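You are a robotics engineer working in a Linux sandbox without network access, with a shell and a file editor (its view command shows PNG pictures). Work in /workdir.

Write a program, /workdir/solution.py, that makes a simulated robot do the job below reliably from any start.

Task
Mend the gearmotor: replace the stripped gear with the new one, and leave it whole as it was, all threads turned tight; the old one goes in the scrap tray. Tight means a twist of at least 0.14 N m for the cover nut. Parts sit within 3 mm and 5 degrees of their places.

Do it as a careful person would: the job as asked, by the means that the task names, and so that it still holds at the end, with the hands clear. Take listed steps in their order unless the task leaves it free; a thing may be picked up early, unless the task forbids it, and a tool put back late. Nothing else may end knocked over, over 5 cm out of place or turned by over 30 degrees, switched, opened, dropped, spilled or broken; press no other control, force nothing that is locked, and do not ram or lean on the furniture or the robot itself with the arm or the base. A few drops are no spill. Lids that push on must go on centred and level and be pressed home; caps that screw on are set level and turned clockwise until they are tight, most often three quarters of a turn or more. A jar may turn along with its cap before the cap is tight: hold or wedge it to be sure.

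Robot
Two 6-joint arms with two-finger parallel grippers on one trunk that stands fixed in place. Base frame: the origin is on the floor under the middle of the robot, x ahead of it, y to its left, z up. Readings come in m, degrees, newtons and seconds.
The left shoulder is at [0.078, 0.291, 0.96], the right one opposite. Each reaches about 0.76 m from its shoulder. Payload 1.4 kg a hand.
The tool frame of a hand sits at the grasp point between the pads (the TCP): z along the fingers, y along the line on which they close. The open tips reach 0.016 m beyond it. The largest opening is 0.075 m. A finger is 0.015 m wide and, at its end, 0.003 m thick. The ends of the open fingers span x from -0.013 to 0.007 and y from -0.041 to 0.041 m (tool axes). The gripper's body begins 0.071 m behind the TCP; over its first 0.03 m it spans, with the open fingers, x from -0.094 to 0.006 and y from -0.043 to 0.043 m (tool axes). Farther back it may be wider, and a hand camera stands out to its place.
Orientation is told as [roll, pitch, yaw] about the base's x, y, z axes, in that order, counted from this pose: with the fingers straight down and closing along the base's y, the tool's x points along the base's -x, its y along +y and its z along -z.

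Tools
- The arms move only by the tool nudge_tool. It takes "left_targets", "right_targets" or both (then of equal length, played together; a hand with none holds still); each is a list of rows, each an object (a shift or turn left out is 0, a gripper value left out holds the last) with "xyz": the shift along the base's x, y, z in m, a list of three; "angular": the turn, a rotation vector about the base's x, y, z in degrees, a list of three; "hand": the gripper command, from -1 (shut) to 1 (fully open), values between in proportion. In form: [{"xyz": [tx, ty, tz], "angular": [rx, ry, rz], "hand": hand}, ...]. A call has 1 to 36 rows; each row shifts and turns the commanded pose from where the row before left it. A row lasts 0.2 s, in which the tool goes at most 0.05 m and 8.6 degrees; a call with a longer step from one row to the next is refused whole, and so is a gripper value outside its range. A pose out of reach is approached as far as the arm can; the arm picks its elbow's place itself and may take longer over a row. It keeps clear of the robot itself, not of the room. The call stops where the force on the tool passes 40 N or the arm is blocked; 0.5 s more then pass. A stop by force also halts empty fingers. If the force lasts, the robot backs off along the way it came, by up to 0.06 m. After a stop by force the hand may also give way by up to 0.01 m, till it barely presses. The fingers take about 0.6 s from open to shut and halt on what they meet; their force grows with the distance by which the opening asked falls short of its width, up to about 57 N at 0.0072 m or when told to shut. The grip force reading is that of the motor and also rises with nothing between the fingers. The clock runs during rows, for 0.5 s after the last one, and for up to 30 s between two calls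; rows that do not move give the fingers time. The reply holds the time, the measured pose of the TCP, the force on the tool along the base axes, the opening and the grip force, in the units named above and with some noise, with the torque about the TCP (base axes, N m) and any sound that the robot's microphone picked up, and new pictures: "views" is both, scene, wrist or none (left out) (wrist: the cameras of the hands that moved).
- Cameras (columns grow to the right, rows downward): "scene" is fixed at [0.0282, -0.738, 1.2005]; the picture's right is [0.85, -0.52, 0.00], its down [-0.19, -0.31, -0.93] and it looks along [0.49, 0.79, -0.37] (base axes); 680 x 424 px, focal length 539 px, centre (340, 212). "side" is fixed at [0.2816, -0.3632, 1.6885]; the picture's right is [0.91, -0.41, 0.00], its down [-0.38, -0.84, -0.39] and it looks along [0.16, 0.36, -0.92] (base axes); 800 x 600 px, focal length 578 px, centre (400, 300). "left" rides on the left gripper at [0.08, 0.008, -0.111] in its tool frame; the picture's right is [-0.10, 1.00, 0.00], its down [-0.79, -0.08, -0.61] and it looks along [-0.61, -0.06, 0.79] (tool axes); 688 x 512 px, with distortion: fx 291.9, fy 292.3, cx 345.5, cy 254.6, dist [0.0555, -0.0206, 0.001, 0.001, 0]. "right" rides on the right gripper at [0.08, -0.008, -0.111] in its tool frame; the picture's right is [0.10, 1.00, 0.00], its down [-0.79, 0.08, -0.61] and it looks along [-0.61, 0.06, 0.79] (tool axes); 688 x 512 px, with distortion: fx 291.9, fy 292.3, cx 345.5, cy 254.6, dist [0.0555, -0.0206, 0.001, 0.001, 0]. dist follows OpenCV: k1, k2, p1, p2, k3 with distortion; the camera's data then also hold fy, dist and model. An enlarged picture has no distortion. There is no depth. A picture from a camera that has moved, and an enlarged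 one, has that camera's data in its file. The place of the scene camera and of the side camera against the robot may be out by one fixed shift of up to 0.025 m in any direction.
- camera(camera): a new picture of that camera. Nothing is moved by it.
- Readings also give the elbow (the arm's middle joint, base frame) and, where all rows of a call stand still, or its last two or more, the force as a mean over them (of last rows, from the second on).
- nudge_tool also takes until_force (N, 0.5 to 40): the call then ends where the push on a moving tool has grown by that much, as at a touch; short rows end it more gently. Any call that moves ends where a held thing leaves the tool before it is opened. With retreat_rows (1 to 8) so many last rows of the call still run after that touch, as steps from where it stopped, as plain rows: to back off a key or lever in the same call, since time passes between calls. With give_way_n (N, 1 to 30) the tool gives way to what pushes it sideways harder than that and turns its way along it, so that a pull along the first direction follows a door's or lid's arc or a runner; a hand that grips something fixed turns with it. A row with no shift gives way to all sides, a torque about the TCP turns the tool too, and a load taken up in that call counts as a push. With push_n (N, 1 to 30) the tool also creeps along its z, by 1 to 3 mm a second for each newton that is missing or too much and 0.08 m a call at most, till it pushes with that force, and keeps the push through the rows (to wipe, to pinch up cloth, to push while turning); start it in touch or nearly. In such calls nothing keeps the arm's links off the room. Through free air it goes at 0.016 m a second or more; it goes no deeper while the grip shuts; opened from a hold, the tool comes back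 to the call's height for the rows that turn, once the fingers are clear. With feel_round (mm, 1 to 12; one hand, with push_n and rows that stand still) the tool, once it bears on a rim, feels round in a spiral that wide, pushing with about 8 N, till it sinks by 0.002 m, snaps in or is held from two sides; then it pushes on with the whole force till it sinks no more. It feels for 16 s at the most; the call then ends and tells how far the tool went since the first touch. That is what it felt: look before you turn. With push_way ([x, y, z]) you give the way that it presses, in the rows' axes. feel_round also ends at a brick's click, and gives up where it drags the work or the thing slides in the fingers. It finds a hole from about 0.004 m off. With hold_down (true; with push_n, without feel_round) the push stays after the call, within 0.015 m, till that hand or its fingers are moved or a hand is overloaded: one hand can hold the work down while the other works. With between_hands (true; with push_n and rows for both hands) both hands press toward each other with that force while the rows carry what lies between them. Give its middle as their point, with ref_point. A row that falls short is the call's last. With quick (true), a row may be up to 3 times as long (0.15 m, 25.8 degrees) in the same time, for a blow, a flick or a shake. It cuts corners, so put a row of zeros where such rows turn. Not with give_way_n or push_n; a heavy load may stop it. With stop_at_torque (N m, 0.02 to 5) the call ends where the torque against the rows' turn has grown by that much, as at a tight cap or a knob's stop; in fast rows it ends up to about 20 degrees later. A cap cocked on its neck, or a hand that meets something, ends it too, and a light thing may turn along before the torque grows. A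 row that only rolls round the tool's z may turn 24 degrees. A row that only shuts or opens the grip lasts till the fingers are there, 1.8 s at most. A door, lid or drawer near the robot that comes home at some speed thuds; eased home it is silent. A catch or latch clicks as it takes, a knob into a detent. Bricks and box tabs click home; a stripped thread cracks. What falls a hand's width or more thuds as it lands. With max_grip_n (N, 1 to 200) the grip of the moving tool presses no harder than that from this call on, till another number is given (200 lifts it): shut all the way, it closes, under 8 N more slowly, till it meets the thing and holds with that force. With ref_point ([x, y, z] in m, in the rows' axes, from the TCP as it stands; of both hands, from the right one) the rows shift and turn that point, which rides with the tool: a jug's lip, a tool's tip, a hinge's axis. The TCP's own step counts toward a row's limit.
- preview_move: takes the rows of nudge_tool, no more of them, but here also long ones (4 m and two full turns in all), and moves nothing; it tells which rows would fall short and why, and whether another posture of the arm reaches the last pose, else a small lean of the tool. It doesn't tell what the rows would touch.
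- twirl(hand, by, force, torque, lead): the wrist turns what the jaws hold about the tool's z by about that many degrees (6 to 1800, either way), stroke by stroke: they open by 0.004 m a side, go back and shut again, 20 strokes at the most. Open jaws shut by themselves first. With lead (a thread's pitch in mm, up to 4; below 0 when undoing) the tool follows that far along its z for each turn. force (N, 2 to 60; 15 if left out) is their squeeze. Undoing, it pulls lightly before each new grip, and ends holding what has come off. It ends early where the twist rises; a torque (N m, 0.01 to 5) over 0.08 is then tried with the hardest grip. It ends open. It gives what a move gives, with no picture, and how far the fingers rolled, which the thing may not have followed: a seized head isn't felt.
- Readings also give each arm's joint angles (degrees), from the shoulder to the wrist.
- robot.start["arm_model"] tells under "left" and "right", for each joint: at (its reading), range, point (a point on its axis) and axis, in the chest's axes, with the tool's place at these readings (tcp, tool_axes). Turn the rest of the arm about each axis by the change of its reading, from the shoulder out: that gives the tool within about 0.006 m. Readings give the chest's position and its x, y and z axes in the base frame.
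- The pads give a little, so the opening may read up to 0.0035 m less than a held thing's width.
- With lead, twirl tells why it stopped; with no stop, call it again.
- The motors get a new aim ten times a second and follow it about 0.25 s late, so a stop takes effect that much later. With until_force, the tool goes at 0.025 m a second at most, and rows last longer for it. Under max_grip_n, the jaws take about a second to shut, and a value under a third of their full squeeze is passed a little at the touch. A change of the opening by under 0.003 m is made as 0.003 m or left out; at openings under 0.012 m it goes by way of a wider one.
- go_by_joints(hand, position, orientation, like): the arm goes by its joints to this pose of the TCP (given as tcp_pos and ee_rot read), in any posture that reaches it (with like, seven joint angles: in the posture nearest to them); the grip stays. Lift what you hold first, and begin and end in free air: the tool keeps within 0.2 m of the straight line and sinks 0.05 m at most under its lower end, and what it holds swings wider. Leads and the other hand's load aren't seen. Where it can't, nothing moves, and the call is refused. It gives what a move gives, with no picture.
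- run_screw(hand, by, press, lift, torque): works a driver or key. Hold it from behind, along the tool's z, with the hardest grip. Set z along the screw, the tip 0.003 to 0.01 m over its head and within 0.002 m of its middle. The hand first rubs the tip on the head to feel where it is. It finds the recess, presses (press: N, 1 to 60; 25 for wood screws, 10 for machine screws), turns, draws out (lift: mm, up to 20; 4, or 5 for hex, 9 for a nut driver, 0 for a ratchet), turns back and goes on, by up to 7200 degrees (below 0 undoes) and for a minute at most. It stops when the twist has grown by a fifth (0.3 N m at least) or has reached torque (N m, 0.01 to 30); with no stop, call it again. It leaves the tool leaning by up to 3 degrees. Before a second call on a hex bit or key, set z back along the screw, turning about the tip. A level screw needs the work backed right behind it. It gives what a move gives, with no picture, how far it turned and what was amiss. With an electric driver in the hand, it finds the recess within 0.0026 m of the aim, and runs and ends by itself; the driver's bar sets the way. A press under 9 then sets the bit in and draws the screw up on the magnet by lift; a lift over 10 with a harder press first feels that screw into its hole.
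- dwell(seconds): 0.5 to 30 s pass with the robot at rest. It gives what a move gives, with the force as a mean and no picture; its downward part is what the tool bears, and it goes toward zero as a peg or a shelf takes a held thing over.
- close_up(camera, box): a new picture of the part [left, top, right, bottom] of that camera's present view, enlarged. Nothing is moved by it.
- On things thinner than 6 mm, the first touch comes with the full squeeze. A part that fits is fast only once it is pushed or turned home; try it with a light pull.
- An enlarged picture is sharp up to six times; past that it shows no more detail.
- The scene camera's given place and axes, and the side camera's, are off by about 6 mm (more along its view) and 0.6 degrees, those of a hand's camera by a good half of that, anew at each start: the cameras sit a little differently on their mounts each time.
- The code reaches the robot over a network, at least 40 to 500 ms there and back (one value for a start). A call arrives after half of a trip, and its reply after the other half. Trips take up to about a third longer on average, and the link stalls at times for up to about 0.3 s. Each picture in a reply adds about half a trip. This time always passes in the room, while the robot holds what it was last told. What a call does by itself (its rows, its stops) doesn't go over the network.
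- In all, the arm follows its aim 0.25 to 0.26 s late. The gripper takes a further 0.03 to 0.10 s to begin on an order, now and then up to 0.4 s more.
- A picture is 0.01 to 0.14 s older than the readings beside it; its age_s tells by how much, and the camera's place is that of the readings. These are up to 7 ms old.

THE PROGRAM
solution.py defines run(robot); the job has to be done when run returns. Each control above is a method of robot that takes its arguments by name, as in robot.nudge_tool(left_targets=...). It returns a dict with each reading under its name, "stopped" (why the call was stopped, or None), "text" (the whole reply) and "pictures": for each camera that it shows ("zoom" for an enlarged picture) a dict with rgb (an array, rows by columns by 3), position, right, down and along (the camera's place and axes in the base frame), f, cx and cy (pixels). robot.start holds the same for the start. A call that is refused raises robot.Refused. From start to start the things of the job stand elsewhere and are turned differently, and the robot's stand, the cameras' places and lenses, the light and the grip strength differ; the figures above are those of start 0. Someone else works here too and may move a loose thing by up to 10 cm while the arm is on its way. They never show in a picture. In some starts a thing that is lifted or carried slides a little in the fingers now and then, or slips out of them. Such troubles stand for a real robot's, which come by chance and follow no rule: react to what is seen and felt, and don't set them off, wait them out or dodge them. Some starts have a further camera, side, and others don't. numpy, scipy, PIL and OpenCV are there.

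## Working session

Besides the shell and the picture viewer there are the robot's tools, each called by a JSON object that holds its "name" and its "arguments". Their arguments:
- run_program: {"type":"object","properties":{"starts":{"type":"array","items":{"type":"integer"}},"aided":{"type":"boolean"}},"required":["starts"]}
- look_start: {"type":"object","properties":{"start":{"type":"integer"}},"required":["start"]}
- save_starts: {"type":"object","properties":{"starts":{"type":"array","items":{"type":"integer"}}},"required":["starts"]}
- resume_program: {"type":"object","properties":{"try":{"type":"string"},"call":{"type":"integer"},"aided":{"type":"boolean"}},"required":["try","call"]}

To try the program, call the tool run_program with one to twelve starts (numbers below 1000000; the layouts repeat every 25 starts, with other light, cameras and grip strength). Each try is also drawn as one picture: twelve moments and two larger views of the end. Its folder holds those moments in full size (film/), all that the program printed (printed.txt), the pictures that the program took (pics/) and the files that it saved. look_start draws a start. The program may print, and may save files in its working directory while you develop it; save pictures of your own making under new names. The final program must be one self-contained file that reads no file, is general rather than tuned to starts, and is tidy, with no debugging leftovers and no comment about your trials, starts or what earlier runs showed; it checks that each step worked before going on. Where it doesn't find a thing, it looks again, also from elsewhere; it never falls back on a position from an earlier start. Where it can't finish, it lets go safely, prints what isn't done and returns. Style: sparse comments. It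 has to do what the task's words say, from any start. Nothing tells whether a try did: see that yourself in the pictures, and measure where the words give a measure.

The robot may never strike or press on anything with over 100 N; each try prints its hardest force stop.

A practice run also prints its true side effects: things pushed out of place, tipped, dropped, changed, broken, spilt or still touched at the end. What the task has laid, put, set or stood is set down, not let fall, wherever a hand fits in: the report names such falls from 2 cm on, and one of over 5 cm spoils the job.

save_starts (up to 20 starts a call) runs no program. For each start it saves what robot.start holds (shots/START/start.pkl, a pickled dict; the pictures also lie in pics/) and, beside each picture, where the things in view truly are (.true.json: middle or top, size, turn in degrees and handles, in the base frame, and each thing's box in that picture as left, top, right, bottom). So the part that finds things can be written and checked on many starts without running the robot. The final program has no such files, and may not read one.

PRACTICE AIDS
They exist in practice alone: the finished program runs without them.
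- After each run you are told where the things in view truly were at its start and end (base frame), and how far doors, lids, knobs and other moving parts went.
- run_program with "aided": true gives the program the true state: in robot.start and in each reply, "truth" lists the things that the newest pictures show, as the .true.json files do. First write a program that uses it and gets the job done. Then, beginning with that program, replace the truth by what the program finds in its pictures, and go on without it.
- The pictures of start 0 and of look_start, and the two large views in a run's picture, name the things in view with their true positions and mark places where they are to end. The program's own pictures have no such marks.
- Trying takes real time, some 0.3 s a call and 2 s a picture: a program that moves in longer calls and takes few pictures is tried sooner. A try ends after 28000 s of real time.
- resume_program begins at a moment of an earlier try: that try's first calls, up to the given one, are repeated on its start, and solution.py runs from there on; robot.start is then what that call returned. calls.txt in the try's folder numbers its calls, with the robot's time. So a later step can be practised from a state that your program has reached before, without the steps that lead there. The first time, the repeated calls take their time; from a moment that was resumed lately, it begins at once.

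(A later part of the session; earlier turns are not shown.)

```bash
cd /workdir; cat dev/job.py
```

```text
from hands import *
# ---------------------------------------------------------------- the job

NUT_OPENING = 29.0
TIGHT = 0.22  # N m beyond the wrist's own friction


def spiral(radius, pitch=1.0, step=0.9):
    points, angle = [], 4.0
    while pitch * angle < 2 * np.pi * radius:
        r = pitch * angle / (2 * np.pi)
        points.append(rot(Z * np.degrees(angle)) @ X * r)
        angle += min(step / r, 1.0)
    return points


def tight(twists):
    return len(twists) > 1 and np.mean(twists[-2:]) > TIGHT


class Job(Hands):
    """Fitting parts, turning nuts, and the order of it all."""

    def mount(self, arm):
        """Thread the held gear or cover onto its pin and lower it onto its seat."""
        part, scene = arm.held, self.scene
        G, entry = self.way(arm, part, scene.motor @ part.home, arm.hold)[1], part.entry

        def at(height, aside=0.0, turn=0.0):
            return shifted(G, Z * height + aside) @ pose(part.bore, rot(Z * turn)) @ pose(-part.bore) @ inv(arm.hold)

        def height():
            return (apply(arm.load, part.bore) - G[:3, 3])[2]

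        def waggle(level, swings):
            """Press to under a level, turning to and fro and drawing lengthwise, till the part sinks that far."""
            for by in swings:
                time = np.sign(by) * np.linspace(-1, 1, 60 * bool(by))
                steps = [at(level, 2.5 * t * scene.motor[:3, 0], by * np.sin(4 * np.pi * t)) for t in time]
                arm.follow(arm.line(arm.tool, at(level), 20) + steps + [at(level), at(level - 3)])
                self.st(arm, f'waggle {level:.1f} by {by}: {height():.1f}')  # dev
                if height() < level + (0.5 if level > 0 else 5):
                    return
            raise Trouble(f'the {part.name} would not go down')

        if part is scene.cover:  # from any closer it hides the motor's ends
            self.travel(arm, at(entry + 65), exact=False)
            scene.fix(arm, [arm.look()])
        self.travel(arm, at(entry + 11))
        for radius in (0, 3, 4, 4, 5):
            if radius > 3:
                arm.place(at(entry + 9), 9)
            if radius != 3:
                self.check_hold(arm, radius > 0)
            steps = arm.glide(at(entry - 0.5), 4.5)
            arm.follow(arm.line(arm.tool, steps[0], 50) + steps[1:] + [at(entry - 3), at(entry - 5), at(entry - 7)])
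            self.st(arm, f'pushed {height() - entry:.1f}')  # dev
            if radius and height() > entry - 4.5:
                arm.follow([at(entry - 4.5, aside) for aside in spiral(radius)] + [at(entry - 4.5), at(entry - 7)])
                self.st(arm, f'spiral {height() - entry:.1f}')  # dev
            if height() < entry - 4.5:
                break
            if not radius:  # the touch tells the part's true height, and so its distance from the camera
                sight = arm.hold[:3, 3] - arm.camera[:3, 3]
                arm.hold = shifted(arm.hold, sight * 0.7 * np.clip(entry - height(), -3, 3) / (arm.tool[2, :3] @ sight))
        else:
            raise Trouble(f'the {part.name} would not go onto its pin')
        if part is scene.cover:
            waggle(STUD_TOP - POST_TOP - 4, (0, 1.5, -2.5, 3, -2))
        waggle(-1, (0, 0.5, -1) if part is scene.cover else (0, 6, -10))
        part.seated = True
        arm.open(part.width + 11)
        arm.go(shifted(arm.tool, 22 * Z))
        self.check_seat(arm, part)

    # Nuts

    def at_nut(self, nut, hold, heading, rise):
        return shifted(turned(self.scene.motor @ nut.home, heading), Z * rise) @ inv(hold)

    def arc(self, arm, nut, hold, end, rise, lead=0.0, step=18.0):
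        """Steps round a stud, from the hand's present heading to another one. They ease in and out."""
        out = yaw_of(arm.tips - arm.chain.base)
        by = end - out - wrap(yaw_of((arm.tool @ hold)[:3, 0]) - out)

        def at(share):
            return self.at_nut(nut, hold, end - (1 - share) * by, rise + lead * share * by / 360)

        shares = np.linspace(0, 1, 25)
        travel = np.abs(np.diff([arm.joints_for(at(share)) for share in shares], axis=0))
        rows = np.cumsum([0, *(travel / [6, 4, 7, 9, 12, step]).max(1) + 1e-6])
        time = np.linspace(0, 1, int(rows[-1]) + 2)[1:]
        eased = 0.3 * time + 0.35 * (1 - np.cos(np.pi * time))
        return [at(share) for share in np.interp(eased, rows / rows[-1], shares)]

    def circle(self, arm, nut, hold, rise, ends):
        """Come over a stud and look at the motor from the middle and both ends of the stroke."""
        self.use(arm)
        self.travel(arm, self.at_nut(nut, hold, np.mean(self.stroke(arm, nut, hold)), rise), exact=False,
                    opening=NUT_OPENING if arm.held is None else None)
        self.scene.fix(arm, [arm.look()])
        for end in ends:
            arm.follow(self.arc(arm, nut, hold, self.stroke(arm, nut, hold)[end], rise), quick=True)
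            self.scene.fix(arm, [arm.look()])
        low, high = self.stroke(arm, nut, hold)
        print('   stroke', arm.side, round(angle_between(hold[2, :3], -Z)), round(low), round(high))  # dev
        if high - low < 40:
            raise Trouble(f'the {nut.name} is out of reach')
        return low, high

    def regrip(self, arm, nut, hold, heading):
        steps = self.arc(arm, nut, hold, heading, nut.rise)
        arm.follow([NUT_OPENING] + steps + [shifted(steps[-1], 0.2 * Z), 0.0], quick=True, rest=0)
        self.confirm(arm, nut)
        arm.command[2, 3] -= 0.5 * arm.miss(steps[-1])[2]  # keeps the fingers from creeping up or down the nut

    def comes_off(self, arm, nut, hold, heading):
        """Pull lightly on the gripped nut."""
        down, before = self.at_nut(nut, hold, heading, nut.rise), arm.tips[2]
        arm.go(shifted(down, Z * (15 - arm.miss(down)[2])), 45)
        self.st(arm, f'pulled, rose by {arm.tips[2] - before:.1f}')  # dev
        self.confirm(arm, nut)
        if arm.tips[2] > before + 4.5:
            return True
        arm.go(down, 75, rest=0)
        return False

    def unscrew(self, arm, nut, hold):
        low, high = self.circle(arm, nut, hold, 25, (1, 0))
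        arm.place(self.at_nut(nut, hold, low, nut.rise))
        for _ in range(int(3600 / (high - low))):
            self.regrip(arm, nut, hold, low)
            arm.follow(self.arc(arm, nut, hold, high, nut.rise, THREAD), quick=True, rest=0)
            nut.rise = min(nut.rise + THREAD * (high - low) / 360, THREAD_START)
            self.st(arm, f'rise {nut.rise:.2f}')  # dev
            if nut.rise > THREAD_START - THREAD and self.comes_off(arm, nut, hold, high):
                nut.seated = False
                return self.lift(arm, nut, arm.tool @ hold)
        raise Trouble(f'the {nut.name} would not come off')

    def start_nut(self, arm):
        """Set the held nut on its stud and turn it till the thread holds it."""
        nut = arm.held
        low, high = self.circle(arm, nut, arm.hold, nut.entry + 13, (1, 0))
        begin = min(high, (low + high) / 2 + 20)
        end = max(low, begin - 90)
        for attempt, radius in enumerate((0, 0, 2.5, 3)):
            steps = self.arc(arm, nut, arm.hold, begin, nut.entry + 10)
            arm.follow(steps + arm.glide(steps[-1])[1:], quick=True, rest=0)
            self.check_hold(arm, attempt > 0)
            arm.place(self.at_nut(nut, arm.hold, begin, nut.entry + 3), 1.0, tries=2)
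            self.st(arm, 'over stud')  # dev
            steps = arm.glide(self.at_nut(nut, arm.hold, begin, nut.entry - 0.5), 4.5)
            steps += [shifted(steps[-1], -depth * Z) for depth in (2.5, 4.5, 6)]
            steps += [shifted(steps[-1], aside) for aside in spiral(radius)] + steps[-1:]
            arm.follow(arm.line(arm.tool, steps[0], 50) + steps[1:])
            self.st(arm, f'pushed {radius}')  # dev
            arm.follow(self.arc(arm, nut, arm.hold, end, nut.entry - 6.5, step=15), quick=True)
            self.st(arm, 'turned')  # dev
            nut.rise = THREAD_START - THREAD * (begin - end) / 360
            if not self.comes_off(arm, nut, arm.hold, end):
                nut.seated, arm.held = True, None
                return low, high
        raise Trouble(f'the {nut.name} would not take its thread')

    def run_down(self, arm, nut, hold, low, high):
        """Turn a started nut down, stroke by stroke, till it is tight. Tells if it was so at once."""
        resists = nut.rise <= 0
        for stroke in range(int(4000 / (high - low))):
            if resists or nut.rise <= -0.5:
                twists = self.nip(arm, nut, hold, low, min(high, (low + high) / 2 + 45))
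                if tight(twists) or sum(twist > 0.8 * TIGHT for twist in twists) > 3:
                    arm.open(NUT_OPENING)
                    arm.go(shifted(arm.tool, 25 * Z))
                    self.check_seat(arm, nut)
                    return stroke == 0 and np.mean(twists[:2]) > 0.9 * TIGHT
            self.regrip(arm, nut, hold, high)
            steps = self.arc(arm, nut, hold, low, nut.rise - 0.5, THREAD, 18 if nut.rise > 1.5 else 12)
            try:
                arm.follow(steps, quick=True, rest=0, stop_at_torque=0.1)
                nut.rise, resists = max(nut.rise - THREAD * (high - low) / 360, -0.5), arm.torque[2] > 0.15
            except Trouble:
                resists = True
            self.st(arm, f'rise {nut.rise:.2f} {resists}')  # dev
        raise Trouble(f'the {nut.name} would not come tight')

    def nip(self, arm, nut, hold, low, high):
        """Turn the nut on in small steps, till it is tight or proves loose. Returns the twist at each step,
        beyond that of the empty hand."""
        def creep(heading):
            arm.follow([self.at_nut(nut, hold, heading + left, nut.rise) for left in (2.5, 0)], rest=2)
            return arm.torque[2]

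        arm.open(NUT_OPENING)
        arm.follow(self.arc(arm, nut, hold, high, nut.rise), quick=True, rest=0)
        idle, twists = np.mean([creep(high - step) for step in (5, 10, 15)]), []
        arm.follow([0.0], rest=0)
        for heading in np.arange(high - 20, low - 1, -5):
            twists.append(creep(heading) - idle)
            self.st(arm, f'   nip {heading:.0f} idle {idle:.2f} twist {twists[-1]:.2f}')  # dev
            if not arm.grips(nut):
                return []
            if tight(twists) or len(twists) > 3 and max(twists) < 0.07:
                break
        return twists

    # The steps. Each can be begun again from wherever its part has got to.

    def best(self, part, T):
        mark, arm, hold = self.choose(part, [T])
        if mark <= 0:
            raise Trouble(f'the {part.name} can\'t be reached')
        return arm, hold

    def stage(self, part, goal):
        """Set a part on a free place from which it can be taken to a goal."""
        def merit(pair):
            (mark, arm, _), (next_mark, next_arm, _) = pair
            return mark + next_mark + 0.6 * (arm is next_arm) + 0.2 * (arm is self.busy)

        T = self.scene.where(part)
        cants = (0,) if part.seated or self.choose(part, [T])[0] > 0.5 else CANTS
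        here = [self.choose(part, [T], [arm], cants) for arm in self.ready]
        there = [self.choose(part, [goal], [arm]) for arm in self.ready]
        for first, second in sorted(itertools.product(here, there), key=merit, reverse=True):
            holds = [first[1:], second[1:]]
            berth = self.spot(part, holds, goal[:3, 3]) if min(first[0], second[0]) > 0 else None
            if berth is not None:
                part.berth = berth
                if part.seated and part in self.scene.nuts:
                    self.unscrew(first[1], part, first[2])
                else:
                    self.take(first[1], part, first[2], cants)
                return self.put_aside(first[1], holds, goal[:3, 3])
        if not part.seated:
            part.lose(T)
        raise Trouble(f'the {part.name} can\'t be brought within reach')

    def fetch(self, part, goal):
        """Take a part in a hold that also serves at the goal."""
        mark, arm, hold = self.choose(part, [self.scene.where(part), goal])
        if not part.square or mark < max(0.01, self.choose(part, [goal])[0] / 2):
            self.stage(part, goal)
            _, arm, hold = self.choose(part, [part.T, goal])
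        self.take(arm, part, hold)
        return arm, hold

    def remove(self, part):
        if part.seated or not part.square:
            self.stage(part, self.scene.motor @ part.home)

    def scrapped(self, part):
        tray, T = self.scene.tray.T, self.scene.where(part)
        return part is self.scene.old and tray is not None and (np.abs((inv(tray) @ T)[:3, 3]) < [55, 40, 30]).all()

    def in_tray(self, mark):
        """A place on the tray's floor: its middle, unless another one gets a better mark."""
        places = [self.scene.tray.T @ pose([u, v, 4]) for u in (0, -25, 25) for v in (0, -12, 12)]
        return max(places, key=lambda T: min(mark(T), 0.8))

    def scrap(self, part):
        scene, tray = self.scene, self.scene.tray
        if tray.T is None:
            self.find(tray)
        if self.scrapped(part) and (part.fallen or self.choose(part, [part.T])[0] <= 0):
            return
        place = self.in_tray(lambda T: self.choose(part, [T])[0])
        arm, _ = self.fetch(part, place)
        for _ in range(2):
            mark, T = self.spy(arm, self.hover(arm, place), tray)
            print('   tray', round(mark, 2), None if T is None else untwist(inv(tray.T) @ T))  # dev
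            if mark < 0.42:
                tray.lose(tray.T)
                raise Trouble('the scrap tray is not where it was')
            moved = norm((T - tray.T)[:3, 3])
            self.locate(tray, T)
            place = self.in_tray(lambda T: self.way(arm, part, T, arm.hold)[0])
            if self.way(arm, part, place, arm.hold)[0] <= 0:
                raise Trouble('the scrap tray is out of reach')
            if moved < 20:
                break
        self.set_down(arm, place)
        mark, part.T = scene.sight(arm, self.look(arm, part, place), part, part.T, (3, 3, 2, 1, 1, 1))
        if mark < 0.35:
            part.lose(place, True)
            self.find(part)
        if not self.scrapped(part):
            raise Trouble(f'the {part.name} is not in the tray')

    def refit(self, part):
        if not part.at_home:
            self.mount(self.fetch(part, self.scene.motor @ part.home)[0])

    def fasten(self, nut):
        """Turning one nut down can slacken the other, which then has to be tried again."""
        if nut.tight:
            return
        home = self.scene.motor @ nut.home
        if nut.seated:
            arm, hold = self.best(nut, home)
            low, high = self.circle(arm, nut, hold, 25, (0, 1))
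            arm.place(self.at_nut(nut, hold, high, nut.rise))
        else:
            arm, hold = self.fetch(nut, home)
            low, high = self.start_nut(arm)
        if not self.run_down(arm, nut, hold, low, high):
            for other in self.scene.nuts:
                other.tight = False
        nut.tight = True

    def recover(self, part):
        """Get the hand clear after a mishap, and the part into a known place."""
        arm = self.busy
        if arm.held is not None and not arm.grips(part):
            part.lose(arm.load, True)
            arm.held = None
        if arm.held is None:
            arm.open(max(arm.width, part.width + 11))
        arm.go(self.aloft(arm, shifted(arm.tool, 20 * Z)), 40)
        if arm.held is not None:
            self.put_aside(arm, [(arm, arm.hold)], arm.load[:3, 3])
        if self.scene.where(part) is None:
            self.find(part)

    def insist(self, step, part):
        print(f'== {step.__name__} {part.name} at {self.busy and self.busy.reply["time"]}')  # dev
        for attempt in range(12):
            try:
                if attempt:
                    self.recover(part)
                if not part.fallen or self.scrapped(part):
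                    return step(part)
                self.turn_over(part)
            except Trouble as trouble:
                print(f'Trouble: {trouble}.')
        raise Lost(f'the {part.name} could not be dealt with')

    def plan(self):
        scene = self.scene
        return ([(self.remove, part) for part in (*scene.nuts, scene.cover, *scene.gears[::-1])]
                + [(self.scrap, scene.old)]
                + [(self.refit, part) for part in (scene.new, *scene.gears, scene.cover)]
                + [(self.fasten, nut) for nut in 3 * scene.nuts])

    def prepare(self):
        self.survey()
        motor, lid, old = self.scene.motor, self.scene.cover, self.scene.old
        # Keep room for the long cover, and a place where the hands can pass a gear to each other.
        lid.berth = self.spot(lid, [self.best(lid, motor @ lid.home)], motor[:3, 3])
        old.berth = self.spot(old, [(arm, self.holds(old)[2]) for arm in self.ready], motor[:3, 3])

    def withdraw(self):
        """Set down whatever is held, and take the hand away."""
        arm = self.busy
        if arm is not None:
            if arm.held is not None and arm.grips(arm.held):
                self.put_aside(arm, [(arm, arm.hold)], arm.load[:3, 3])
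            arm.open(max(arm.width, NUT_OPENING))
            self.use(None)


def run(robot):
    job = Job(robot)
    todo = job.plan()
    try:
        job.prepare()
        while todo:
            job.insist(*todo[0])
            todo.pop(0)
    except (Lost, Trouble, robot.Refused) as trouble:
        undone = dict.fromkeys(f'{step.__name__} the {part.name}' for step, part in todo)
        print(f'Stopped: {trouble}. Not done:', ', '.join(undone))
    try:
        job.withdraw()
    except (Trouble, robot.Refused) as trouble:
        print(f'The hand is not clear: {trouble}.')
```

```bash
cd /workdir; cat dev/arm.py; cat dev/exp31.py dev/exp33.py dev/exp34.py dev/nips.py dev/use.sh dev/build.py
```

```text
from parts import *
# ---------------------------------------------------------------- the arms

TIP = np.array([-1.0, 0.0, 16.0])
FRICTION = np.array([0.145, 0.33, 0.28, 0.28, 0.27, 0.145])  # how far each joint trails its command


class Trouble(Exception):
    """A step went wrong and may be tried again."""


class Lost(Exception):
    """The job can't be finished."""


def hand_turn(heading, pitch):
    """The hand with its camera looking along the heading, and its fingers leaning that way by the pitch."""
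    return rot(Z * heading) @ rot(-Y * pitch) @ DOWN


def hand_at(tips, heading, pitch):
    R = hand_turn(heading, pitch)
    return pose(tips - R @ TIP, R)


class Arm:
    """An arm with its camera. It learns, from views of the motor, how far its readings are from the truth."""

    # Joint offsets, base shift, turn of the camera on the hand, and the play in the joints.
    DOUBT = np.r_[4.0, [2.5] * 5, 30.0, 30.0, 6.0, [0.5] * 3, 0.15, 0.25, 0.25, 0.4, 0.3, 0.3]

    def __init__(self, robot, side):
        self.robot, self.side, self.chain = robot, side, Chain(robot.start, side)
        self.note(robot.start)
        self.command = self.reading.copy()
        self.whole = View(robot.start['pictures'][side])
        self.whole.balance()
        self.camera = inv(self.reading) @ self.whole.T
        self.error, self.doubt, self.fixed_at = np.zeros(18), np.diag(self.DOUBT ** 2), self.q
        self.lead, self.barred = np.zeros(6), []
        self.anchored, self.held, self.hold = False, None, None

    def note(self, reply):
        R = Rotation.from_euler('xyz', reply[self.side + '_ee_rot'], degrees=True).as_matrix()
        self.reading = pose(1000 * np.array(reply[self.side + '_tcp_pos']), R @ DOWN)
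        self.q = self.chain.joints(self.reading)
        self.width = 1000 * reply[self.side + '_width']
        self.force = np.array(reply[self.side + '_contact_force'])
        self.torque = np.array(reply[self.side + '_torque'])
        self.reply = reply

    def truth(self, q, error=None):
        e = self.error if error is None else error
        return shifted(self.chain.frames(q + e[:6] + e[12:])[0], e[6:9]) @ pose(R=rot(e[9:12]))

    def joints_for(self, T):
        e = self.error
        return self.chain.joints(shifted(T @ pose(R=rot(-e[9:12])), -e[6:9]), 29 + e[2]) - e[:6] - e[12:]

    def limits(self, q):
        """The joints' ranges. A stretched arm can't bend its wrist fully."""
        low, high = (self.chain.limits + [0.7, -0.7]).T
        high[3] = np.interp(q[2], (30, 45, 65), (79, 82, high[3]))
        return low, high

    def slack(self, T):
        """Roughly how many degrees the pose is clear of the arm's limits, the robot and the poses it fell short of."""
        q = self.joints_for(T)
        low, high = self.limits(q)
        inward = -q[0] * np.sign(self.chain.base[1])
        return min((q - low).min(), (high - q).min(), q[2] - 37, 134 - q[2], 2.5 * (high[3] - q[3]) - 4, 68 - inward,
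                   *(norm((q - barred)[:4]) - 8 for barred in self.barred))

    @property
    def tool(self):
        return self.truth(self.q)

    @property
    def tips(self):
        return apply(self.tool, TIP)

    @property
    def load(self):
        return self.tool @ self.hold

    def eye(self, view=None):
        return self.truth(self.q if view is None else view.q) @ self.camera

    def rates(self, q, frame):
        """How a twist of a seen thing, in its own frame, follows from the arm's errors."""
        def seen(e):
            return inv(self.truth(q, e)) @ frame
        back = inv(seen(self.error))
        return np.array([untwist(back @ seen(self.error + 0.01 * e)) for e in np.eye(18)]).T / 0.01

    def forget(self, view):
        """The play in the joints changes as they travel."""
        keep = np.r_[np.ones(12), np.full(6, 0.9 * np.exp(-norm(view.q - self.fixed_at) / 60))]
        self.doubt = self.doubt * np.outer(keep, keep) + np.diag((1 - keep ** 2) * self.DOUBT ** 2)
        self.error, self.fixed_at = self.error * keep, view.q

    def spread(self, view, frame):
        """The covariance of a known frame's pose in the view."""
        rates = self.rates(view.q, frame)
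        return rates @ self.doubt @ rates.T + np.diag([0.3] * 3 + [0.1] * 3) ** 2

    def learn(self, view, frame, seen, info):
        """Correct the arm's errors, given the pose in the camera of a thing whose frame is known."""
        noise = np.linalg.inv(info) + np.diag([0.03] * 3 + [0.02] * 3) ** 2
        before = self.error.copy()
        for _ in range(3):
            rates = self.rates(view.q, frame)
            gain = self.doubt @ rates.T @ np.linalg.inv(rates @ self.doubt @ rates.T + noise)
            miss = untwist(inv(inv(self.eye(view)) @ frame) @ seen)
            self.error = before + gain @ (miss + rates @ (self.error - before))
        self.doubt, self.anchored = self.doubt - gain @ rates @ self.doubt, True

    # Moving

    def follow(self, steps, rest=1, **options):
        """One row for each step: a true pose, an opening, or both. The commands lead the joints by their friction."""
        rows, q, longest = [], self.q, 3 if options.get('quick') else 1
        for step in steps:
            T, opening = step if isinstance(step, tuple) else (step, None) if np.ndim(step) else (None, step)
            row = {} if opening is None else {'hand': float(np.clip(opening / 37.5 - 1, -1, 1))}
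            if T is None:
                rows.append(row)
                continue
            goal = self.joints_for(T)
            goal = np.clip(goal, *self.limits(goal))
            moves = np.abs(goal - q) > 0.06
            self.lead, q = moves * np.sign(goal - q) * FRICTION, np.where(moves, goal, q)
            T = self.chain.frames(q + self.lead)[0]
            shift, turn = (T[:3, 3] - self.command[:3, 3]) / 1000, turn_of(T[:3, :3] @ self.command[:3, :3].T)
            parts = int(max(norm(shift) / 0.049, norm(turn) / 8.55) / longest) + 1
            rows += [dict(row, xyz=(shift / parts).tolist(), angular=(turn / parts).tolist()) for _ in range(parts)]
            self.command = T
        rows += [{} for _ in range(rest)]
        for first in range(0, len(rows), 36):
            self.note(self.robot.nudge_tool(**{self.side + '_targets': rows[first:first + 36]}, **options))
            if 'as far as the arm can' in self.reply['text']:
                self.barred.append(q)
            if self.reply['stopped'] or 'as far as the arm can' in self.reply['text']:
                print('   follow:', [l for l in self.reply['text'].split('\n') if not l.startswith('chest') and not (l.startswith(('left_', 'right_')) and len(l) < 75)], 'q', self.q, 'cmd', self.chain.joints(self.command), (self.command - self.reading)[:3, 3])  # dev
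                self.command = self.reading.copy()
                raise Trouble(self.reply['stopped'] or f'the {self.side} arm fell short')
        if norm((self.command - self.reading)[:3, 3]) > 30:
            print('   lags:', 'q', self.q, 'cmd', self.chain.joints(self.command), (self.command - self.reading)[:3, 3], self.force)  # dev
            raise Trouble(f'the {self.side} arm is held back')
        if self.held is not None and not self.grips(self.held):
            raise Trouble(f'the {self.held.name} slipped out')

    def grips(self, part):
        return part.width - 3.5 < self.width < part.width + 2.5

    def open(self, opening):
        """Ease off and open the fingers."""
        self.held, start = None, self.tool
        self.follow([shifted(start, 0.3 * Z), (shifted(start, 0.4 * Z), opening)], rest=2)

    def trim(self, gain=0.3):
        """After a move through free air, take up what the joints lag beyond their friction."""
        command = self.chain.joints(self.command)
        excess = command - self.q - self.lead
        if norm(self.force) < 6:
            self.command = self.chain.frames(command - gain * excess)[0]

    def line(self, start, goal, speed):
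        shift, turn = goal[:3, 3] - start[:3, 3], turn_of(goal[:3, :3] @ start[:3, :3].T)
        count = int(max(norm(shift) / (0.2 * speed), norm(turn) / 6)) + 1
        return [pose(start[:3, 3] + shift * s, rot(turn * s) @ start[:3, :3]) for s in np.arange(1, count + 1) / count]

    def sweep(self, start, goal, speed):
        """A path by the joints that keeps the height between that of both ends."""
        q0, q1 = self.joints_for(start), self.joints_for(goal)
        count = int(max(norm(goal[:3, 3] - start[:3, 3]) / (0.2 * speed), np.abs(q1 - q0).max() / 7)) + 1
        steps = []
        for s in np.arange(1, count + 1) / count:
            s = 0.7 * s + 0.15 * (1 - np.cos(np.pi * s))
            steps.append(self.truth(q0 + s * (q1 - q0)))
            steps[-1][2, 3] = start[2, 3] + s * (goal[2, 3] - start[2, 3])
        return steps

    def go(self, T, speed=60.0, **options):
        self.follow(self.line(self.tool, T, speed), **options)

    def glide(self, T, height=4.0):
        """Steps onto a pose from a little over it. The hand turns about its load or its fingertips meanwhile,
        so that no joint sticks and each takes up its play on the same side every time."""
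        goal, at = self.joints_for(T), apply(T, TIP if self.held is None else apply(self.hold, self.held.bore))

        def off(turn, share):
            return pose(at + share * height * Z, rot(share * rot(Z * goal[0]) @ turn)) @ shifted(T, -at)

        def ease(turn):
            return np.abs(self.joints_for(off(turn, 1)) - goal).min() - 9 * (self.slack(off(turn, 1)) < 1)

        turn = max(np.array(list(itertools.product([1.5], (-1.6, -0.8, 0.8, 1.6), (-1.5, 1.5)))), key=ease)
        return [off(turn, share) for share in (1, 1, 0.6, 0.25, 0)]

    def miss(self, T):
        return apply(T, TIP) - self.tips

    def place(self, T, within=1.2, speed=50.0, tries=3):
        """Move through free air until the fingertips are at the pose."""
        for _ in range(tries):
            steps = self.glide(T)
            self.follow(self.line(self.tool, steps[0], speed) + steps[1:], rest=0)
            self.trim()
            if norm(self.miss(T) * [1, 1, 0.7]) < within:
                break

    # Seeing

    def steady(self):
        """Wait till the arm has stopped swinging."""
        for _ in range(4):
            before = self.reading
            self.follow([])
            if norm((self.reading - before)[:3, 3]) < 1.0:
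                return

    def look(self, centre=None, zoom=1.0):
        """A view from the hand, enlarged round a point of the room if one is given."""
        if centre is None:
            self.steady()
            view = self.whole = View(self.robot.camera(camera=self.side)['pictures'][self.side], self.whole.gain)
            view.balance()
        else:
            half = self.whole.size / zoom / 2
            middle = np.clip(self.whole.project(apply(inv(self.eye()), centre)), half, self.whole.size - half)
            box = [int(round(x)) for x in np.r_[middle - half, middle + half]]
            view = View(self.robot.close_up(camera=self.side, box=box)['pictures']['zoom'], self.whole.gain)
        view.q, view.width = self.q, self.width
        return view

    def in_view(self, view, but=None):
        """The hand and its load as bodies in the camera's frame."""
        bodies = [(finger_solids(view.width), inv(self.camera))]
        return bodies + ([(self.held.solids, inv(self.camera) @ self.hold)] if self.held not in (None, but) else [])

    def calibrate(self, views):
        """Find the open fingertips in enlarged views, and with them the camera's true place on the hand."""
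        solids, along = finger_solids(views[0].width, True), np.r_[6 * self.camera[:3, 2], 0, 0, 0]
        spread = np.diag([3.5] * 3 + [0.01] * 3) ** 2 + np.outer(along, along)
        fits = [track([view], solids, inv(self.camera), spread) for view in views]
        T, _, _, best = max(fits, key=lambda fit: fit[3])
        clear = [view for view, fit in zip(views, fits) if fit[3] > best - 0.08]
        self.camera = inv(track(clear, solids, T, spread, rough=False)[0])
import full
from full import *
import re
class Check(Job):
    def spy(self,*a,**k): return 0.0,None
    def find(self,part): pass
    def shot(self,*a): pass
def begin(robot):
    s=int(re.search(r'start(\d+)',os.getcwd()).group(1))
    start=dict(robot.start)
    if 'arm_model' not in start: start['arm_model']=pickle.load(open(f'/workdir/shots/{s%25}/start.pkl','rb'))['arm_model']
    start['pictures']={k:robot.camera(camera=k)['pictures'][k] for k in('left','right')}
    robot=Counted(robot); robot.start=start
    h=Check(robot); sc=h.scene; sc.old.seated=False; sc.new.seated=True
    h.survey(); return h
def true_nut(h,arm,nut):
    r=h.robot.camera(camera=arm.side); t=r.get('truth') or []
    t=t['things'] if isinstance(t,dict) else t
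    at=(h.scene.motor@nut.home)[:2,3]/1000
    n=[x for x in t if x['name']=='cover nut' and norm(np.array(x['centre'][:2])-at)<0.07]
    return n[0]['yaw'] if n else None
def turn(h,nut,sign,total,limit=9):
    sc=h.scene
    arm,hold=h.best(nut,sc.motor@nut.home)
    low,high=h.circle(arm,nut,hold,25,(1,0))
    a=max(low,(low+high)/2-45) if sign>0 else min(high,(low+high)/2+45)
    arm.place(h.at_nut(nut,hold,a,0))
    def creep(heading):
        arm.follow([h.at_nut(nut,hold,heading-sign*left,0) for left in (2.5,0)],rest=2); return arm.torque[2]
    idle=np.mean([creep(a+sign*k) for k in (5,10,15)])
    out=[f'start {true_nut(h,arm,nut)}']; arm.follow([0.0],rest=0); tw=[]
    for k in range(20,20+total,5):
        tw.append(creep(a+sign*k)-idle); out.append(f'{tw[-1]:.2f}@{true_nut(h,arm,nut)}')
        if len(tw)>1 and np.mean(tw[-2:])>limit: break
    arm.open(NUT_OPENING); arm.go(shifted(arm.tool,25*Z))
    print('RES',nut.name,'undo' if sign>0 else 'tighten',f'idle {idle:.2f}',*out,'end',true_nut(h,arm,nut),flush=True)
def run(robot):
    try:
        h=begin(robot); a,b=h.scene.nuts
        turn(h,a,-1,70,0.22); turn(h,b,-1,70,0.22); turn(h,a,-1,70,0.22)
        turn(h,b,1,60); turn(h,a,1,60)
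        print('DONE')
    except Exception: traceback.print_exc(file=__import__('sys').stdout)
    print('\n'*3+'.'*1500)
from exp31 import *
class Logged(Job):
    def shot(self,*a): pass
    def check_seat(self,arm,part):
        Job.check_seat(self,arm,part)
        if part in self.scene.nuts: print('RES left',part.name,'at',true_nut(self,arm,part))
    def circle(self,arm,nut,*a):
        r=Job.circle(self,arm,nut,*a)
        if nut.seated: print('RES met',nut.name,'at',true_nut(self,arm,nut))
        return r
def run(robot):
    robot=Counted(robot); h=Logged(robot)
    try:
        h.prepare()
        for k,step in enumerate(h.plan()):
            dump(h,f'state{k}.pkl'); print(f'STEP {k} call {robot.n}',flush=True)
            h.insist(*step)
        print('RES done',[n.tight for n in h.scene.nuts])
        for nut in h.scene.nuts: turn(h,nut,1,50)
        print('DONE')
    except Exception: traceback.print_exc(file=__import__('sys').stdout)
    try: h.withdraw()
    except Exception: traceback.print_exc(file=__import__('sys').stdout)
    print('\n'*3+'.'*1500)
from exp31 import *
class Logged(Job):
    def shot(self,*a): pass
    def nip(self,arm,nut,hold,low,high):
        def creep(heading):
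            arm.follow([self.at_nut(nut,hold,heading+left,nut.rise) for left in (2.5,0)],rest=2); return arm.torque[2]
        for k in range(2):
            arm.open(NUT_OPENING); arm.follow(self.arc(arm,nut,hold,high,nut.rise),quick=True,rest=0)
            idle=np.mean([creep(high-step) for step in (5,10,15)]); out=[f'start {true_nut(self,arm,nut)}']
            arm.follow([0.0],rest=0)
            for heading in np.arange(high-20,max(low,high-105)-1,-5):
                t=creep(heading)-idle; s=arm.reply.get('sound'); out.append(f'{t:.2f}@{true_nut(self,arm,nut):.0f}/{arm.width:.1f}'+(f'!{s}' if s else ''))
            print('RES',nut.name,'pitch',round(angle_between(hold[2,:3],-Z)),f'idle {idle:.2f} dz {-arm.miss(self.at_nut(nut,hold,heading,nut.rise))[2]:.1f} grip',arm.reply[arm.side+'_grasp_force'],*out,flush=True)
        return [1,1]
    def best(self,part,T):
        mark,arm,hold=self.choose(part,[T])
        if self.steep and part is self.scene.nuts[0]:
            hold=[x for x in self.holds(part) if self.mark(arm,part,T,x,(0,))>0][self.steep]
        return arm,hold
def run(robot):
    s=int(re.search(r'start(\d+)',os.getcwd()).group(1))
    robot=Counted(robot); h=Logged(robot); h.steep=0
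    try:
        h.survey(); sc=h.scene
        for b in sc.nuts:
            turn(h,b,1,45)
            arm,hold=h.best(b,sc.motor@b.home)
            low,high=h.circle(arm,b,hold,25,()); arm.place(h.at_nut(b,hold,low,0)); b.rise=0.1
            for _ in range(5):
                h.regrip(arm,b,hold,low); arm.follow(h.arc(arm,b,hold,high,b.rise,THREAD),quick=True,rest=0); b.rise+=THREAD*(high-low)/360
                h.st(arm,f'rise {b.rise:.2f}')
            arm.open(NUT_OPENING); arm.go(shifted(arm.tool,25*Z))
        h.steep=(0,-1,-2)[s%3]
        for b in sc.nuts: h.insist(h.fasten,b)
        h.steep=0
        for b in sc.nuts: turn(h,b,1,60)
        print('DONE')
    except Exception: traceback.print_exc(file=__import__('sys').stdout)
    print('\n'*3+'.'*1500)
import sys,re,glob
for d in sys.argv[1:]:
    print(d); line=''
    for l in open(d+'/printed.txt'):
        if l.startswith('== fasten'): line+='\n  '+l.split()[2]+':'
        m=re.search(r'nip (\S+) idle (\S+) twist (\S+)',l)
        if m: line+=' '+m[3]
        m=re.search(r' rise (\S+) (True|False)',l)
        if m and (m[2]=='True' or float(m[1])<0.9): line+=f' [{m[1]}{m[2][0]}]'
    print(line[1:])
#!/bin/bash
d=/workdir/dev/snap/$(date +%d%H%M%S); mkdir -p $d; cd /workdir/dev
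cp geo.py kin.py parts.py arm.py scene.py hands.py job.py full.py keep.py exp31.py $1.py $d/ 2>/dev/null
cat > /workdir/solution.py <<EOF
import sys
sys.path.insert(0,'$d')
from $1 import run
EOF
"""Joins the dev modules into one file."""
import re,sys
out=[]
for name in 'geo kin parts arm scene hands job'.split():
    lines=open(f'/workdir/dev/{name}.py').read().split('\n')
    lines=[l for l in lines if not re.match(r'from (geo|kin|parts|arm|scene|hands) import \*',l) and not l.rstrip().endswith('# dev')]
    out.append('\n'.join(lines).strip('\n'))
s='\n\n\n'.join(out)+'\n'
s=re.sub(r'\n{4,}','\n\n\n',s)
s=re.sub(r'\n{3,}(?=    )','\n\n',s)
open(sys.argv[1] if len(sys.argv)>1 else '/workdir/solution.py','w').write(s)
print(s.count('\n'),'lines')
```

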